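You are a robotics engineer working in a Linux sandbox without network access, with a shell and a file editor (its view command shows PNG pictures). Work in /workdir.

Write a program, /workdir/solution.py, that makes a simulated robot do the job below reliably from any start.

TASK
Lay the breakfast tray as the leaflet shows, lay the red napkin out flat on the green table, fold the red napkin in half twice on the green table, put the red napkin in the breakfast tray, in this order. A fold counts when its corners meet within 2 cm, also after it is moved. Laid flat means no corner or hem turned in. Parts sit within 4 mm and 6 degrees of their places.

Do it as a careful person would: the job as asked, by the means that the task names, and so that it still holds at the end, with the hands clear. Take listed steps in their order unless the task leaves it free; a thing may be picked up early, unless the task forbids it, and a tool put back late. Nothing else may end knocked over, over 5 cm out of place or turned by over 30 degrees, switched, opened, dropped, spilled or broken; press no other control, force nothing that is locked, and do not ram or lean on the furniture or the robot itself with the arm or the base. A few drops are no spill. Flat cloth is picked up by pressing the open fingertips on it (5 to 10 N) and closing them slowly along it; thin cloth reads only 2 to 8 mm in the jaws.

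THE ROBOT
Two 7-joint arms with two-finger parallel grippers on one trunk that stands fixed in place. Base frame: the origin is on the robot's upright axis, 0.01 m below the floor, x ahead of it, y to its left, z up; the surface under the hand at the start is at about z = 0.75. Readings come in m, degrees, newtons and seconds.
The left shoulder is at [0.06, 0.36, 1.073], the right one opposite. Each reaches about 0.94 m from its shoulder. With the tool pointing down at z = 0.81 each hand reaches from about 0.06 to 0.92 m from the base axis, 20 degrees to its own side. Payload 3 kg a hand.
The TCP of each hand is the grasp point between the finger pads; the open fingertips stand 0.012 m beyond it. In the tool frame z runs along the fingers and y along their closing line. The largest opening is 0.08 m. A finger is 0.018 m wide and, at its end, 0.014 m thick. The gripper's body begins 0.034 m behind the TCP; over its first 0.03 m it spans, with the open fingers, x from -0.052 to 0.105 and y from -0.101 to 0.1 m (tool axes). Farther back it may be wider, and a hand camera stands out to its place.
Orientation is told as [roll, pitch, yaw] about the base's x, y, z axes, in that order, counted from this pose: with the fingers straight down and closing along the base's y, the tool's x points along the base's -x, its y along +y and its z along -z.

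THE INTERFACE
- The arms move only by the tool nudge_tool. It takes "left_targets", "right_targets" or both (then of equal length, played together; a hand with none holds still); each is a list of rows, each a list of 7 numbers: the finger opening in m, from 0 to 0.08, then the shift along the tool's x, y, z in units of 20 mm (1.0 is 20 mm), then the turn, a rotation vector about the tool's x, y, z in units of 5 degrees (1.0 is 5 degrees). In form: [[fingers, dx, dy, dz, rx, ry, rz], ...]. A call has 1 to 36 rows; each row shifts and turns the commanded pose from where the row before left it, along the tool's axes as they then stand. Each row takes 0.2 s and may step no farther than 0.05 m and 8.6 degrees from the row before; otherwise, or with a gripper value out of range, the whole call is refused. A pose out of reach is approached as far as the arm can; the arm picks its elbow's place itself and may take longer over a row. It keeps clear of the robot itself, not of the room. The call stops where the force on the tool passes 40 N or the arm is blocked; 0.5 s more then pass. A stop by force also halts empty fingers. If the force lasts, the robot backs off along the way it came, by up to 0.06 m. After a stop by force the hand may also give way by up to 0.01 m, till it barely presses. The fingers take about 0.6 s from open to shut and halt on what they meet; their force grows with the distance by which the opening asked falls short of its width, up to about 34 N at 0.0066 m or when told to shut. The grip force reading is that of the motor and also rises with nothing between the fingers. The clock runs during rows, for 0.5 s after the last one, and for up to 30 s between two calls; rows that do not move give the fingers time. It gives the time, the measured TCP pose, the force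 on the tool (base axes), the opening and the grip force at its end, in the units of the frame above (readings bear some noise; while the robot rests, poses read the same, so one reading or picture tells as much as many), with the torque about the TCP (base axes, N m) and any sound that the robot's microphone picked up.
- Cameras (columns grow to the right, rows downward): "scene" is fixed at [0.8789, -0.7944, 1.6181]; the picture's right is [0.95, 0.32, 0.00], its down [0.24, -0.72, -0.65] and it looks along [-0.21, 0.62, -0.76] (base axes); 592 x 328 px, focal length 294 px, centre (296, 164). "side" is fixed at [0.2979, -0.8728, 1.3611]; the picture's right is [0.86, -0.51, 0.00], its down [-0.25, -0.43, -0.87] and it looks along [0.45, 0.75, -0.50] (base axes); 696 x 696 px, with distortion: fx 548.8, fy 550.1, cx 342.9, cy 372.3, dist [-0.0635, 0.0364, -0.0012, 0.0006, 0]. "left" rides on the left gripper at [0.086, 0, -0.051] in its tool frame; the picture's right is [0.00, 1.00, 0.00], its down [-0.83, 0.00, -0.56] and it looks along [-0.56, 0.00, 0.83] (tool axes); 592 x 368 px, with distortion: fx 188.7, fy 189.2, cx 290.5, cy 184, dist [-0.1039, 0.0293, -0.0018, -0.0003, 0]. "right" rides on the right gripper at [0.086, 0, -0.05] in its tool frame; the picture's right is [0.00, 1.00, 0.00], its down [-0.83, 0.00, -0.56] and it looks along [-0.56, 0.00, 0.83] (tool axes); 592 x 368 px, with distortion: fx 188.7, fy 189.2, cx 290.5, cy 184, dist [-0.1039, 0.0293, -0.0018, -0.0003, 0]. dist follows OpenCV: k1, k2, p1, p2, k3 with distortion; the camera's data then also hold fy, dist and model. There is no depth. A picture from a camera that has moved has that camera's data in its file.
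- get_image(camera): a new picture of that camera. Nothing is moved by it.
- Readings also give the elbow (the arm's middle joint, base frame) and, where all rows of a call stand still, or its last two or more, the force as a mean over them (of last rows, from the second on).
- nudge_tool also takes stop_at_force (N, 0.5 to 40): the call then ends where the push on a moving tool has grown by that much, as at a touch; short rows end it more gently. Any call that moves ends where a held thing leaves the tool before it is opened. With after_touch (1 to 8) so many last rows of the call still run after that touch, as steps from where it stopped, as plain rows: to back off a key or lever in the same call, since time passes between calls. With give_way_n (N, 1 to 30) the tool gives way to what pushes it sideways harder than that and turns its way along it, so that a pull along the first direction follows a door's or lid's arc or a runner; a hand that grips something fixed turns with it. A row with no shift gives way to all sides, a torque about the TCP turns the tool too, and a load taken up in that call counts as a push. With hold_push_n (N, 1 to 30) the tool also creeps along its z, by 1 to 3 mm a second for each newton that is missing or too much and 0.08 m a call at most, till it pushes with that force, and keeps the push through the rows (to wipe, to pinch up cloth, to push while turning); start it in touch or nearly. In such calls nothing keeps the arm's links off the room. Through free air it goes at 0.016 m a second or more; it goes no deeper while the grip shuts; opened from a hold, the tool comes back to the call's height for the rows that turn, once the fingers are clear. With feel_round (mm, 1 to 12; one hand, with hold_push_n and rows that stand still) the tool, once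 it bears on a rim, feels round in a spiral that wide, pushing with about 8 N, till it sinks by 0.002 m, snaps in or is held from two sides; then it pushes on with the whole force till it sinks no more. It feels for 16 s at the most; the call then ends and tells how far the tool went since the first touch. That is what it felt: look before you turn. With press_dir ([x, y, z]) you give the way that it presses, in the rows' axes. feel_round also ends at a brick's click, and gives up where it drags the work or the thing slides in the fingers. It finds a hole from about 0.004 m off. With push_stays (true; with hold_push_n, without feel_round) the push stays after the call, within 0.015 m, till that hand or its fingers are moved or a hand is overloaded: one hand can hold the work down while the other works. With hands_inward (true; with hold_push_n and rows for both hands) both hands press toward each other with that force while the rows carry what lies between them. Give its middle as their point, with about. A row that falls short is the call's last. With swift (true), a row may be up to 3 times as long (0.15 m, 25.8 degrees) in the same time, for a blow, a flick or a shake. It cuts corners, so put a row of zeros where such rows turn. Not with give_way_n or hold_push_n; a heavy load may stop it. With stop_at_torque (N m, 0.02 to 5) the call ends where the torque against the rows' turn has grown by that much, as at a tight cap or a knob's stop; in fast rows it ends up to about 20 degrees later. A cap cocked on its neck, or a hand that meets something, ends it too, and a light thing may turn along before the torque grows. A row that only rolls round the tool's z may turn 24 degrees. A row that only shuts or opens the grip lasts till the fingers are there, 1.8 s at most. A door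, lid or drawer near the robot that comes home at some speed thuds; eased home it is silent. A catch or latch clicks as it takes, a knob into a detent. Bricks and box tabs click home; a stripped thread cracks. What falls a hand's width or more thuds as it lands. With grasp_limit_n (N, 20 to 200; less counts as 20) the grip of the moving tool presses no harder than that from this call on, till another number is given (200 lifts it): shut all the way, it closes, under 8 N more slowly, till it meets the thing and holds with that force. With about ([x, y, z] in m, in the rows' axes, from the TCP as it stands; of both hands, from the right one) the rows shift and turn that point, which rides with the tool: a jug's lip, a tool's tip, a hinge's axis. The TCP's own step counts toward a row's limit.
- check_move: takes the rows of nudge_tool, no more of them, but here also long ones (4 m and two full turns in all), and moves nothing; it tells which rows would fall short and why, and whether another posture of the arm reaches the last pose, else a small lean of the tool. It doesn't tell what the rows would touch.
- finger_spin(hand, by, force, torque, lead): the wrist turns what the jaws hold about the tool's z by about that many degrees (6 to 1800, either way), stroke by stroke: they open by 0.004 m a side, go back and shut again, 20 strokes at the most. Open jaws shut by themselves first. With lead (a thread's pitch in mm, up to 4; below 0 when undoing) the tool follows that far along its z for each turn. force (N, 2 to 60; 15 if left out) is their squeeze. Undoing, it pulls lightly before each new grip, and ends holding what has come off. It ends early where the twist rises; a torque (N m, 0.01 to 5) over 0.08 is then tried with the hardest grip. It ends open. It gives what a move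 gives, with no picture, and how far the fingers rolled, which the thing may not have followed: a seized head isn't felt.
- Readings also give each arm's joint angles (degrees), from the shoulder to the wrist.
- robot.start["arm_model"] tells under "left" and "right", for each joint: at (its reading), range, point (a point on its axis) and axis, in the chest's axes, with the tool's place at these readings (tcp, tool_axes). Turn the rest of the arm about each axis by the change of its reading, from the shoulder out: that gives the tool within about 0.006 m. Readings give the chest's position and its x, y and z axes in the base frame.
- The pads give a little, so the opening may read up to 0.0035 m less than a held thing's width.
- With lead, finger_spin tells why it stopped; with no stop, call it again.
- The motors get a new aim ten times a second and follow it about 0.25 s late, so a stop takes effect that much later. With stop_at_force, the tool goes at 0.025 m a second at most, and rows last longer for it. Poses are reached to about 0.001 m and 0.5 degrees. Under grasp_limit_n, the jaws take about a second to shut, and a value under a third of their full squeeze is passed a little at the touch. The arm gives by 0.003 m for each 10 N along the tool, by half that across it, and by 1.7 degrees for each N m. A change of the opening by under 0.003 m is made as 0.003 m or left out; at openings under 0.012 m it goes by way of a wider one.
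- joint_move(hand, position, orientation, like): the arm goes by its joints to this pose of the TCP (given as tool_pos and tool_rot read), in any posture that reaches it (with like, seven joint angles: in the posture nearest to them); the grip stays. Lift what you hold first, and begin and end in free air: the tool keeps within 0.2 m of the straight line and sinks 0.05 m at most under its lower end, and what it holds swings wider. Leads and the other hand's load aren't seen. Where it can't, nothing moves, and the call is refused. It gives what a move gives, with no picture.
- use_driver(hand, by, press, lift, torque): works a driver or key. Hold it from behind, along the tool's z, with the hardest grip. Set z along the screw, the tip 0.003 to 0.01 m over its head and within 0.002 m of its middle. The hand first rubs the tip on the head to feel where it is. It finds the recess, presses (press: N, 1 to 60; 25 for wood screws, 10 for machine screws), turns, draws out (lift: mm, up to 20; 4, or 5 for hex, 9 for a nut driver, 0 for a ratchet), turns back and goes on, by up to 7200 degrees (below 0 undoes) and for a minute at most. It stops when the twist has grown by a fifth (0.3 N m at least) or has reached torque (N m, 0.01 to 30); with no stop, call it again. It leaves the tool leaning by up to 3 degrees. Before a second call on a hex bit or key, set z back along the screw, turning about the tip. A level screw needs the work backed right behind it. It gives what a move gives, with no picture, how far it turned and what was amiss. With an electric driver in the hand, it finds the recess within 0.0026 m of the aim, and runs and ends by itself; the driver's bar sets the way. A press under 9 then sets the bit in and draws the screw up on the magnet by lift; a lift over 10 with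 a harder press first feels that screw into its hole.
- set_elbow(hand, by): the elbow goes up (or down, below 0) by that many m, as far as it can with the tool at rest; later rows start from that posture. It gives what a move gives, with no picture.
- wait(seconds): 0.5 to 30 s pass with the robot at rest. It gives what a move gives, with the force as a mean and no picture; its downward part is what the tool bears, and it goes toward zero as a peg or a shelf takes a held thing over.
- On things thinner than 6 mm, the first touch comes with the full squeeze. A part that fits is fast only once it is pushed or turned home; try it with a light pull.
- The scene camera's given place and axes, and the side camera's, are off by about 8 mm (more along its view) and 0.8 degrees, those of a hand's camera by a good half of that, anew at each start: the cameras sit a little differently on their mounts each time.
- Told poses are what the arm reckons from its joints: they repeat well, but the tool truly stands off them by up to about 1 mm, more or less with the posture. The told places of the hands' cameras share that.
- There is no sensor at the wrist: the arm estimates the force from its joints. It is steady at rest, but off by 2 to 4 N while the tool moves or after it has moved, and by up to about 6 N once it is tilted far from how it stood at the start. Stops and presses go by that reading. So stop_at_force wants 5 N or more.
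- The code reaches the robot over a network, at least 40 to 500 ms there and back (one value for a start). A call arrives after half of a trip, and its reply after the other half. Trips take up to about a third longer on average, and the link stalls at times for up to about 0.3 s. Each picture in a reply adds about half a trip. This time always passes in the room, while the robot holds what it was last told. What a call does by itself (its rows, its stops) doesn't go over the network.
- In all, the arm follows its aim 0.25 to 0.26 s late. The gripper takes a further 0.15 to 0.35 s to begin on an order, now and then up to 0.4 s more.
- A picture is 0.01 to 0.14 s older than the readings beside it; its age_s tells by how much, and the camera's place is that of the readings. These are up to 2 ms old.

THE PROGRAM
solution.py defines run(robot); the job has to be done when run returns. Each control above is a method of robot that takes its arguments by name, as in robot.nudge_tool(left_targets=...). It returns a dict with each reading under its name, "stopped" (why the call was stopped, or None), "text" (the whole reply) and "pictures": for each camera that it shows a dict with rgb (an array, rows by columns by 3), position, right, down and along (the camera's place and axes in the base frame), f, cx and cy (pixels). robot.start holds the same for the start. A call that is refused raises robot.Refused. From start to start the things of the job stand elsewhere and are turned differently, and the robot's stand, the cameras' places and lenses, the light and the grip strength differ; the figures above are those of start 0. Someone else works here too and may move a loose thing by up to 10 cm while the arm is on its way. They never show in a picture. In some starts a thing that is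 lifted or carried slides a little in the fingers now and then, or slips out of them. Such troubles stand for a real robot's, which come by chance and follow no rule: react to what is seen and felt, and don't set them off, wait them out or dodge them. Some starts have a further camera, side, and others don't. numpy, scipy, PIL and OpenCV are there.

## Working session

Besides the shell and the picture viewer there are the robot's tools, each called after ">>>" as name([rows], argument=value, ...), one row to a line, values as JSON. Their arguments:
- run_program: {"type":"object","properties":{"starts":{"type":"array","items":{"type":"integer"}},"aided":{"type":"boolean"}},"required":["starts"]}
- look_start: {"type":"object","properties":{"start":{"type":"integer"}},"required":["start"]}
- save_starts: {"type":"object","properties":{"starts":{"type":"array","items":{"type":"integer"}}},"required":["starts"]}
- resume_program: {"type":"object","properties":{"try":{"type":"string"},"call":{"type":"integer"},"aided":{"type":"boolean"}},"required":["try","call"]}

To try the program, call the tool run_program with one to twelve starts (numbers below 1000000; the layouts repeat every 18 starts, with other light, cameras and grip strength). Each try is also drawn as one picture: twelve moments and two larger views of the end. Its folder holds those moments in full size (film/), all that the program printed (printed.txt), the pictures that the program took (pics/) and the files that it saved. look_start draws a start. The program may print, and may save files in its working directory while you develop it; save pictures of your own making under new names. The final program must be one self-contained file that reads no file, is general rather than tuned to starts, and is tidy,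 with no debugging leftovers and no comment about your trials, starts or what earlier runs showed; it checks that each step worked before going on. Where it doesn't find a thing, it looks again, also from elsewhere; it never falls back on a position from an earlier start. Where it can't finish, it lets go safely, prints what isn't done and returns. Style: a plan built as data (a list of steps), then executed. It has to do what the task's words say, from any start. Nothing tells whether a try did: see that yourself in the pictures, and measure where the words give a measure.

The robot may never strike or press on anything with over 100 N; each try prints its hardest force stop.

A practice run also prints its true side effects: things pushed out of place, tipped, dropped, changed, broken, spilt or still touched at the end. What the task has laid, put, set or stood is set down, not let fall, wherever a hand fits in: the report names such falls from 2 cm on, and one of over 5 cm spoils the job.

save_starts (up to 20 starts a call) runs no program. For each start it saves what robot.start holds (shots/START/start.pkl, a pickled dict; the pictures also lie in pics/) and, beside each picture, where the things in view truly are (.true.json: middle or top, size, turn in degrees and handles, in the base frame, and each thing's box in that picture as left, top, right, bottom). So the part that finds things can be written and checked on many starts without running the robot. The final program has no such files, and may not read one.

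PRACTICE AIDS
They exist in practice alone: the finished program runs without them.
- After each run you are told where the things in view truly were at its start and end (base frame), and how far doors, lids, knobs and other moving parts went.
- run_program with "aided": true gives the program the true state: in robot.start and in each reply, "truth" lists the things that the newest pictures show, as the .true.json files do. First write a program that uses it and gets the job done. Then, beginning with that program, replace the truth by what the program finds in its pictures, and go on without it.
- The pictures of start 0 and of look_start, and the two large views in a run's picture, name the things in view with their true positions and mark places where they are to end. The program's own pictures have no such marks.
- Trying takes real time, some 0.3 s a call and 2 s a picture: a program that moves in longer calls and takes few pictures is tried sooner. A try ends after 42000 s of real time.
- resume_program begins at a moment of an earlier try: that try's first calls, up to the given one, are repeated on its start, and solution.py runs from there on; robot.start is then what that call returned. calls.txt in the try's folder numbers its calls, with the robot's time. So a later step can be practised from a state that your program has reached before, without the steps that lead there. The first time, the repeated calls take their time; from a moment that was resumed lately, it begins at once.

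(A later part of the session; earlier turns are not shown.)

```bash
cd /workdir && cat src/90_napkin* src/95_plan*
```

```text
# ---------------------------------------------------------------- spreading the napkin

NARROW_GAP, WIDE_GAP = 0.048, 0.066
ONE_LAYER_READS = 0.00255
AT_HEMS = [{hand: pose([ahead, 0.14 * side, 0]) for hand, side in SIDE.items()} for ahead in (-0.165, 0.165)]
BY_A_HEM = Drape(0.36, 0.37, 0.39, 0.04, 0, [face_to_face(0.33, -90), *AT_HEMS])
BY_A_DIAGONAL = Drape(0.29, 0.48, 0.32, 0.05, 0, [])
BY_A_CORNER = Drape(0.46, 0.2, 0.47, 0.03, 0, [])
SHAKING_HEIGHT = 0.42


def hem_likeness(first, second):
    """How much two corners of the outline look like the ends of one hem, from 0 to 1."""
    ends = [a.squareness * (1 + 2 * np.exp(-(angle_between(a.sides, b.point - a.point).min() / 18) ** 2))
            for a, b in ((first, second), (second, first))]
    return (sum(ends) + 4 * np.exp(-((norm(first.point - second.point) - NAPKIN) / 0.13) ** 2)) / 10


def count_near(point, others):
    return sum(norm(p[:2] - point[:2]) < 0.09 for p in others)


def has_room(bench, hand, pinch):
    """Whether the hand gets to this pinch on the table or in the tray's bed, clear of other things."""
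    tips = placed(tool_frame(pinch.pose), finger_points(pinch.gap))
    return (bench.room(hand, pinch.pose) > 0 and bench.within_edges(tips).min() > 0.002
            and bench.clearance(tips) > -TRAY_FLOOR - 0.004
            and norm(bench.arms.outward(hand, pinch.pose)) > LOW_RANGE[0] - 0.03)


def corner_pinches(bench, sheet, hand, corner, toward, turn):
    """The pinches of a corner after which the hand can turn that much, each with its cost, the best first.

    Narrow jaws take the top layer alone. They open wider where they close aslant to the weave or have missed.
    """
    side = min(corner.sides, key=lambda direction: angle_between(direction, toward))
    options = []
    for askew in range(0, 360, 15):
        gap = min(NARROW_GAP + 0.006 * (count_near(corner.point, bench.tried) + (20 < askew % 90 < 70)), WIDE_GAP)
        yaw = wrapped(bearing(side) + 90 + askew, MIDDLE_YAW[hand])
        site = sheet.pinch_site(corner.point, yaw, gap) if abs(yaw + turn - MIDDLE_YAW[hand]) < 115 else None
        if site is None:
            continue
        still = np.sign((site - corner.point) @ heading(yaw + 90))
        pinch = Pinch(bench.reaching(hand, at_height(site, bench.top + FINGERTIP), yaw), gap, still)
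        costs = [0.04 * (askew % 180 > 0 and corner.squareness > SQUARE_ENOUGH / 2), abs(wrapped(askew, 0, 180)) / 2000,
                 norm(site - corner.point), 2 * max(EASY_RANGE[0] - norm(bench.arms.outward(hand, site)), 0),
                 abs(yaw + turn) / 20000, abs(pinch.pose[4]) / 600, 0.02 * bench.times_tried(pinch.pose)]
        if has_room(bench, hand, pinch):
            options.append((sum(costs), pinch))
    return sorted(options, key=lambda option: option[0])


def lifts_by_two_corners(bench, sheet):
    """Lifts by two corners of the outline that lie about side by side, the most promising first.

    The held hem leads, or it would end turned back. A mere bundle is not laid close to the table's near edge.
    """
    def promise(pair):
        return hem_likeness(*pair) - 0.06 * sum(count_near(c.point, bench.tried + bench.last_held) for c in pair)

    pairs = [(a, b) for a, b in product(sheet.corners, repeat=2)
             if norm(a.point - b.point) > 0.2 and abs(bearing(a.point - b.point) - 90) < 60]
    stance = {hand: pose([0, 0.14 * side, 0]) for hand, side in SIDE.items()}
    facings = bearing(bench.table[:, 0]) + np.arange(-30, 21, 10)
    away, toward = (find_lanes(bench, stance, BY_A_HEM, facings + way)[0][1] for way in (0, 180))
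    for left, right in sorted(pairs, key=promise, reverse=True)[:8]:
        ahead = bearing(left.point - right.point) - 90
        inward = heading(ahead) * np.sign((sheet.middle - left.point) @ heading(ahead))
        taut = hem_likeness(left, right) > 0.6 and abs(norm(left.point - right.point) - NAPKIN) < 0.018
        least_behind = 0.02 if bench.within_edges(toward[:3]) > 0.12 else 0.08
        lane = toward if (sheet.middle - left.point) @ heading(ahead) > least_behind else away
        turn = wrapped(lane[3], 0, 180) - ahead
        options = product(corner_pinches(bench, sheet, "left", left, right.point - left.point, turn)[:12],
                          corner_pinches(bench, sheet, "right", right, left.point - right.point, turn)[:12])
        lifts = (Lift(bench, {"left": a, "right": b}, lane[3] - turn)
                 for (_, a), (_, b) in sorted(options, key=lambda pair: pair[0][0] + pair[1][0]))
        for lift in islice((lift for lift in lifts if lift.span() > LEAST_SPAN and lift.fits(lift.place)), 2):
            length = NAPKIN + FINGERTIP - abs((lift.place[:3] - left.point) @ inward)
            drape = BY_A_HEM._replace(length=length, run=length)
            if lift.fits(*way_up(lift, lane), *descent(lane, drape)):
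                yield lift, lane, drape, taut


def way_up(lift, lane):
    return behind(lift.place, 0, 0.3), behind(lane, 0.17, SHAKING_HEIGHT)


def hang_by_two_corners(bench, lift, lane, drape, taut):
    """Lift the napkin, shake it out unless it hangs taut, and lay it down with a long run if there is room for one."""
    lift.take()
    times = {hand: count_near(pinch.pose, bench.last_held) + 1 + (bench.arms.opening(hand) > ONE_LAYER_READS)
             for hand, pinch in lift.pinches.items()}
    lift.lead(*way_up(lift, lane), speed=0.2)
    span = lift.span()
    if not taut:
        lift.shake(-0.08 * UP)
        lift.check()
        lift.stretch()
        lift.shake(-0.09 * bench.table[:3, 0])
    hanging = BY_A_DIAGONAL if lift.span() + 2 * drape.length > 2.9 * NAPKIN else drape
    for way in ways_to_lay(bench, lift.stance(), hanging, [lane[3]]):
        if lift.can_pass(*descent(*way)):
            lane, drape = way
            break
    else:
        lift.set_apart(span)
    lift.lay(behind(lane, SPLAY, drape.height), drape._replace(run=drape.run - SPLAY), 0.15)
    lift.let_go_of_hem()
    lift.withdraw()
    bench.tried, bench.last_held = [], [bench.arms.aim[hand] for hand in HANDS for _ in range(times[hand])]


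def hang_by_one_corner(bench, sheet):
    """Lift the napkin by one point and lay it across the table at full length: its far tip is then a corner."""
    options = []
    for hand in HANDS:
        stance = {hand: pose([0, 0, 0], MIDDLE_YAW[hand])}
        tightness, lane = find_lanes(bench, stance, BY_A_CORNER, (-105, -90, -75, 75, 90, 105))[0]
        options += [(cost - 0.02 * corner.squareness + 0.05 * tightness, hand, pinch, lane) for corner in sheet.corners
                    for cost, pinch in corner_pinches(bench, sheet, hand, corner, sheet.middle - corner.point, 0)]
    if not options:
        raise Setback("no hand can take the napkin where it lies")
    _, hand, pinch, lane = min(options, key=lambda option: option[0])
    lift = Lift(bench, {hand: pinch}, lane[3] + pinch.pose[5] - MIDDLE_YAW[hand])
    lift.get_ready(ELBOW_UP)
    lift.take()
    lift.lead(behind(lift.place, 0, 0.3), behind(lane, 0.25, 0.53), speed=0.2)
    lift.shake(-0.1 * UP)
    lift.check()
    lift.lay(lane, BY_A_CORNER, 0.17)
    lift.push_over()
    bench.tried, bench.last_held, bench.vain_lifts = [], [], 0


def uncover(bench, part):
    """Lift the napkin off the part and lay it back toward its own middle."""
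    sheet, hidden = Sheet(bench, bench.views), at_height(bench.parts[part][:3, 3], bench.top)
    away = unit(sheet.middle - hidden)
    beside = [Corner(hidden + distance * away, [away], 0) for distance in (0.08, 0.1, 0.12)]
    bench.note_heights()
    options = [(cost + norm(spot.point - hidden), hand, pinch) for spot, hand in product(beside, HANDS)
               for cost, pinch in corner_pinches(bench, sheet, hand, spot, away, 0)]
    if options:
        _, hand, pinch = min(options, key=lambda option: option[0])
        lift = Lift(bench, {hand: pinch._replace(still=0)}, bearing(away))
        lift.get_ready(ELBOW_UP)
        lift.take()
        lift.lead(behind(lift.place, 0, 0.12), behind(lift.place, -0.08, 0.12), behind(lift.place, -0.12, 0.05),
                  speed=0.06)
        lift.push_over()


def shake_out(bench, sheet):
    """Lift the napkin by two corners, or by one where that isn't possible or has not opened it for long."""
    bench.vain_lifts = 0 if sheet.openness > 0.8 else bench.vain_lifts + 1
    for lift, lane, drape, taut in islice(lifts_by_two_corners(bench, sheet), 5 * (bench.vain_lifts < 9)):
        lift.get_ready(ELBOW_UP)
        if lift.can_pass(*way_up(lift, lane), *descent(lane, drape)):
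            return hang_by_two_corners(bench, lift, lane, drape, taut)
    hang_by_one_corner(bench, sheet)


def pressing(bench, hand, point, inward, stroke):
    """Shut fingertips on the cloth, as near to the point as they can stand and then go outward by the stroke."""
    for inset, yaw in product(np.arange(0, 0.11, 0.015), (90, 45, 0)):
        site = at_height(point + inset * inward, bench.top + FINGERTIP)
        end = Pinch(bench.reaching(hand, site, bearing(bench.table[:, 0]) - SIDE[hand] * yaw), 0.0, 0)
        start = end._replace(pose=carried(end.pose, level_frame(stroke * inward)))
        if has_room(bench, hand, end) and has_room(bench, hand, start):
            return start
    return None


def pull_taut(bench, ends, slack):
    """Hold one end down and stroke this much slack out toward the other, which has more room; tells if it could."""
    off_things = bench.chart.distance_to(bench.fixed > 0)
    fixed, loose = sorted(ends, key=lambda end: min(bench.within_edges(end), bench.chart.read(off_things, end),
                                                    end[0] - EASY_RANGE[0] + 0.05))
    way = unit(loose - fixed)
    holder, stroker = HANDS if way[1] < 0 else HANDS[::-1]
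    presses = {holder: pressing(bench, holder, fixed + 0.03 * way, way, 0),
               stroker: pressing(bench, stroker, loose - max(0.015, 0.03 - slack) * way, -way, slack)}
    if any(press is None for press in presses.values()):
        return False
    hands = Lift(bench, presses, 0)
    hands.get_ready(ELBOW_OUT)
    if not hands.can_pass(hands.place):
        return False
    hands.press_and_slide({holder: [np.eye(4)], stroker: [level_frame(slack * way)]})
    return True


def smooth_out(bench):
    """Pull an almost open napkin along its shorter diagonal till it lies flat and square; gives its outline."""
    pulled = np.zeros(2)
    for pulls_left in range(4, -1, -1):
        sheet = look_at_napkin(bench)
        tips = sheet.quadrangle(0).tips
        diagonals = norm(tips[:2] - tips[2:])
        shorter = diagonals.argmin()
        slack = (diagonals.max() if is_flat(sheet) else DIAGONAL + 0.008) - diagonals[shorter]
        helps = sheet.openness > 0.8 and 0.007 < slack < 0.06 and abs(diagonals[shorter] - pulled[shorter]) > 0.003
        if not (helps and pulls_left and pull_taut(bench, tips[shorter::2], slack)):
            break
        pulled[shorter] = diagonals[shorter]
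    return sheet


def spread_napkin(bench):
    """Hang the napkin from its corners, lay it down and smooth it, till it lies flat where it can be folded."""
    bench.map_table([view for standpoint in STANDPOINTS[0] for view in bench.look_from_above(*standpoint)])
    for _ in range(8):
        sheet = smooth_out(bench)
        if is_flat(sheet) and any(lifts_to_fold(bench, sheet, FIRST_FOLD)):
            return
        shake_out(bench, sheet)
    raise Setback("the napkin does not lie flat")


# ---------------------------------------------------------------- folding the napkin

# A fold halves the napkin's length. The first one is laid askew, so that the hands can stand
# one behind the other for the second without the arms meeting.
Fold = namedtuple("Fold", "width gap push drape facings")
FIRST_FOLD = Fold(NAPKIN, 0.052, PINCH_PUSH, Drape(0.185, 0.37, 0.31, 0.028, 55, [face_to_face(0.15, 0)]), (-45, 135))
SECOND_FOLD = Fold(NAPKIN / 2, 0.05, RESTING_PUSH,
                   Drape(0.185, 0.26, 0.31, 0.028, 55, [{"right": pose([0, 0, 0], 60)}]), (0, 180))
HEM_INSET, CREASE_INSET = 0.018, 0.011
FOLDING_HEIGHT = 0.21


def lifts_to_fold(bench, sheet, fold):
    """Lifts by both ends of the line that the fold is to lie on, with their lanes; the roomiest first."""
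    yaw, doubled = bearing(bench.table[:, 0]), fold.width < NAPKIN
    quadrangle = sheet.quadrangle(wrapped(bench.creases[0] + 90, yaw, 180) if doubled else yaw)
    if not is_rectangle(quadrangle, NAPKIN, fold.width, 0.02):
        return
    ends = dict(zip(HANDS, quadrangle.corners.reshape(2, 2, 3).mean(axis=1)))
    ahead = bearing(ends["left"] - ends["right"]) - 90
    pinches = {}
    for hand in HANDS:
        inward = unit(ends[other(hand)] - ends[hand])
        inset = CREASE_INSET if doubled and inward @ heading(bench.creases[0]) < 0 else HEM_INSET
        inset += np.median((sheet.edge[norm(sheet.edge - ends[hand]) < 0.05] - ends[hand]) @ inward)
        site = at_height(ends[hand] + inset * inward, bench.top + FINGERTIP)
        pinches[hand] = Pinch(pose(site, bearing(inward)), fold.gap, 0)
        if not has_room(bench, hand, pinches[hand]):
            return
    stance = Lift(bench, pinches, ahead).stance()
    ways = ways_to_lay(bench, stance, fold.drape, yaw + np.array(fold.facings))
    for share, (lane, drape) in product((1, 0.7, 0.4), ways):
        lane = lane * [1, 1, 1, 1, share]
        lift = Lift(bench, pinches, ahead + lane[3] - wrapped(lane[3], yaw, 180))
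        if lift.fits(behind(lift.place, 0, FOLDING_HEIGHT), *descent(lane, drape)):
            yield lift, lane, drape


def fold_napkin(bench, fold):
    """Raise the napkin by its middle line, so that the halves come together, and lay it down doubled."""
    sheet = look_at_napkin(bench)
    for lift, *_ in islice(lifts_to_fold(bench, sheet, fold), 1):
        lift.get_ready(ELBOW_OUT)
        sheet = lift.look_closely(sheet)
    for lift, lane, drape in lifts_to_fold(bench, sheet, fold):
        if lift.can_pass(behind(lift.place, 0, FOLDING_HEIGHT), *descent(lane, drape)):
            break
    else:
        shake_out(bench, look_at_napkin(bench))
        raise Undone("the napkin does not lie ready for this fold")
    lift.take(fold.push)
    bench.creases = lane[3] + np.r_[0, bench.creases[0] - lift.place[3]]
    lift.lead(behind(lift.place, 0, FOLDING_HEIGHT), speed=0.1)
    lift.lay(lane, drape, 0.08)
    lift.check()
    lift.push_over()
    bench.tried = list(bench.arms.aim.values())
    if not is_rectangle(look_at_napkin(bench).quadrangle(lane[3]), NAPKIN / 2, fold.width, 0.02):
        raise Undone("the fold is askew")


# ---------------------------------------------------------------- putting the napkin in the tray

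PACKET_REACH = 0.13
TIP_GAP = 0.055


def packet_frame(bench, sheet):
    """The twice folded napkin's frame: under its middle, x toward the tip in which the creases meet."""
    quadrangle = sheet.quadrangle(bench.creases[0])
    if not is_rectangle(quadrangle, NAPKIN / 2, NAPKIN / 2, 0.03):
        raise Undone("the napkin is no longer neatly folded")
    middle = bench.napkin = at_height(quadrangle.corners.mean(axis=0), bench.top)
    tip = max(quadrangle.corners, key=lambda corner: corner @ sum(map(heading, bench.creases)))
    return level_frame(middle, bearing(tip - middle))


def look_down(bench, where):
    """Look straight down on this frame with the right hand's camera."""
    yaw = bearing(bench.tray[:, 0]) + 45
    bench.arms.gap["right"] = OPEN
    bench.send("right", pose(at_height(where[:3, 3], bench.top + 0.2) + 0.055 * heading(yaw), yaw, 20))
    return [bench.arms.look("right")]


def slide_packet(bench, packet, *goals):
    """Press on the middle of the folded napkin, which holds its layers together, and slide it through these frames."""
    turn = bearing((goals[-1] @ inverse(packet))[:, 0])
    hand = Lift(bench, {"right": Pinch(pose(packet[:3, 3] + UP * FINGERTIP, 60 - turn / 2), OPEN, 0)}, 0)
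    hand.get_ready(ELBOW_OUT)
    hand.press_and_slide({"right": [goal @ inverse(packet) for goal in goals]})
    bench.creases += turn


def draw_over_rim(bench, sheet, entered):
    """Pinch the folded napkin's tip, where all layers hang together, and draw it low into the tray."""
    way = bearing(entered[:, 0])
    tip = sheet.edge[(sheet.edge @ heading(way)).argmax()]
    site = at_height(tip - (TIP_GAP / 2 - 0.002) * heading(way), bench.top + FINGERTIP)
    lift = Lift(bench, {"right": Pinch(pose(site, way + 90), TIP_GAP, 1)}, way)
    lift.get_ready(ELBOW_OUT)
    lift.take(RESTING_PUSH)
    end = np.r_[placed(entered, [PACKET_REACH - TIP_GAP, 0, 0])[:2], TRAY_FLOOR + 0.03, way, 0]
    left = norm((end - lift.place)[:2])
    lift.lead(behind(lift.place, 0, 0.04), behind(end, 0.8 * left, 0.065), behind(end, 0.45 * left, 0.065),
              behind(end, 0.15 * left, 0.045), end, speed=0.05)
    lift.check()
    lift.push_over()


def by_the_bed(bench, inward=0.0, aside=0.0, turn=0.0):
    """A frame near the middle of the tray's bed; its x points the way that the napkin comes in."""
    return bench.tray @ level_frame([TRAY_BED[0], 0, 0], -90) @ level_frame([inward, aside, 0], turn)


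def put_napkin_in_tray(bench):
    """Slide the folded napkin up to the tray, draw it in tip first and turn it square, so that no layer hangs free."""
    packet = packet_frame(bench, look_at_napkin(bench))
    bench.follow_tray(look_down(bench, by_the_bed(bench)))
    progress = (inverse(by_the_bed(bench)) @ packet)[0, 3]
    if progress < -TRAY_HALF[1] - NAPKIN / 4:
        waiting = by_the_bed(bench, -TRAY_HALF[1] - 0.04 - PACKET_REACH, -0.01)
        slide_packet(bench, packet, waiting)
        packet = waiting
    if progress < -0.04:
        draw_over_rim(bench, Sheet(bench, look_down(bench, packet)), by_the_bed(bench, -0.01, -0.01))
    for _ in range(3):
        sheet = Sheet(bench, look_down(bench, by_the_bed(bench)))
        bench.follow_tray(sheet.views)
        packet = packet_frame(bench, sheet)
        if abs(placed(inverse(by_the_bed(bench)), sheet.edge)[:, :2]).max() < TRAY_HALF[1]:
            return
        goal = by_the_bed(bench, turn=45)
        turn = bearing((goal @ inverse(packet))[:, 0])
        slide_packet(bench, packet, packet @ level_frame([0, 0, 0], 0.7 * turn), goal)
    raise Undone("the napkin does not lie within the tray")


# ---------------------------------------------------------------- the plan

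Step = namedtuple("Step", "name action arguments attempts")

PLAN = [
    Step("find the table and the tray", Bench.get_bearings, (), 3),
    Step("stand the juice glass in the tray", lay_part, (GLASS, 0), 10),
    Step("stand the egg cup in the tray", lay_part, (CUP, 1), 10),
    Step("stand the honey jar in the tray", lay_part, (JAR, 2), 10),
    Step("stand the salt shaker in the tray", lay_part, (SHAKER, 3), 10),
    Step("set the egg in its cup", lay_part, (EGG, CUP), 10),
    Step("chart the cleared table", Bench.survey, (STANDPOINTS[0],), 3),
    Step("lay the napkin out flat", spread_napkin, (), 60),
    Step("fold the napkin in half", fold_napkin, (FIRST_FOLD,), 20),
    Step("fold the napkin in half again", fold_napkin, (SECOND_FOLD,), 16),
    Step("put the napkin in the tray", put_napkin_in_tray, (), 12),
]


def free_hands(bench):
    """Set down whatever the hands still hold, open them and raise them clear."""
    arms = bench.arms
    if bench.table is None:
        return
    arms.rest(1.0)
    holding = [hand for hand in HANDS if arms.gap[hand] == 0 and arms.opening(hand) > 0.001]
    if holding and bench.napkin is not None:
        middle = np.mean([arms.aim[hand][:3] for hand in holding], axis=0)
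        if middle[2] > bench.top + OVER_THINGS:
            arms.follow({hand: [arms.aim[hand] + np.r_[(bench.napkin - middle)[:2], 0, 0, 0, 0]] for hand in holding}, 0.1)
    if holding:
        arms.follow({hand: [at_height(arms.aim[hand], min(arms.aim[hand][2], bench.top + 0.04))] for hand in holding},
                    0.025, stop_at_force=8)
    shut = [hand for hand in HANDS if arms.gap[hand] == 0]
    if shut:
        arms.jaws({hand: min(arms.opening(hand) + 0.025, OPEN) for hand in shut}, 3)
    if arms.follow({hand: [bench.aloft(hand, arms.aim[hand], OVER_THINGS)] for hand in HANDS}, 0.1):
        apart = np.r_[0.025 * unit(arms.aim["left"][:2] - arms.aim["right"][:2]), 0, 0, 0, 0]
        arms.follow({hand: [arms.aim[hand] + side * apart] for hand, side in SIDE.items()}, 0.05)


def run(robot):
    bench = Bench(robot)
    attempts, current = [0] * len(PLAN), 0
    while current < len(PLAN) and attempts[current] < PLAN[current].attempts:
        step = PLAN[current]
        attempts[current] += 1
        try:
            step.action(bench, *step.arguments)
            current += 1
        except (Setback, robot.Refused) as trouble:
            print(f"{step.name}: {trouble}")
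            free_hands(bench)
            if isinstance(trouble, Undone):
                current = [step.action for step in PLAN].index(spread_napkin)
    if bench.table is not None:
        bench.arms.follow({hand: bench.route(hand, bench.parked(hand), OVER_THINGS) for hand in HANDS}, 0.24)
    for step in PLAN[current:]:
        print("not done:", step.name)
```

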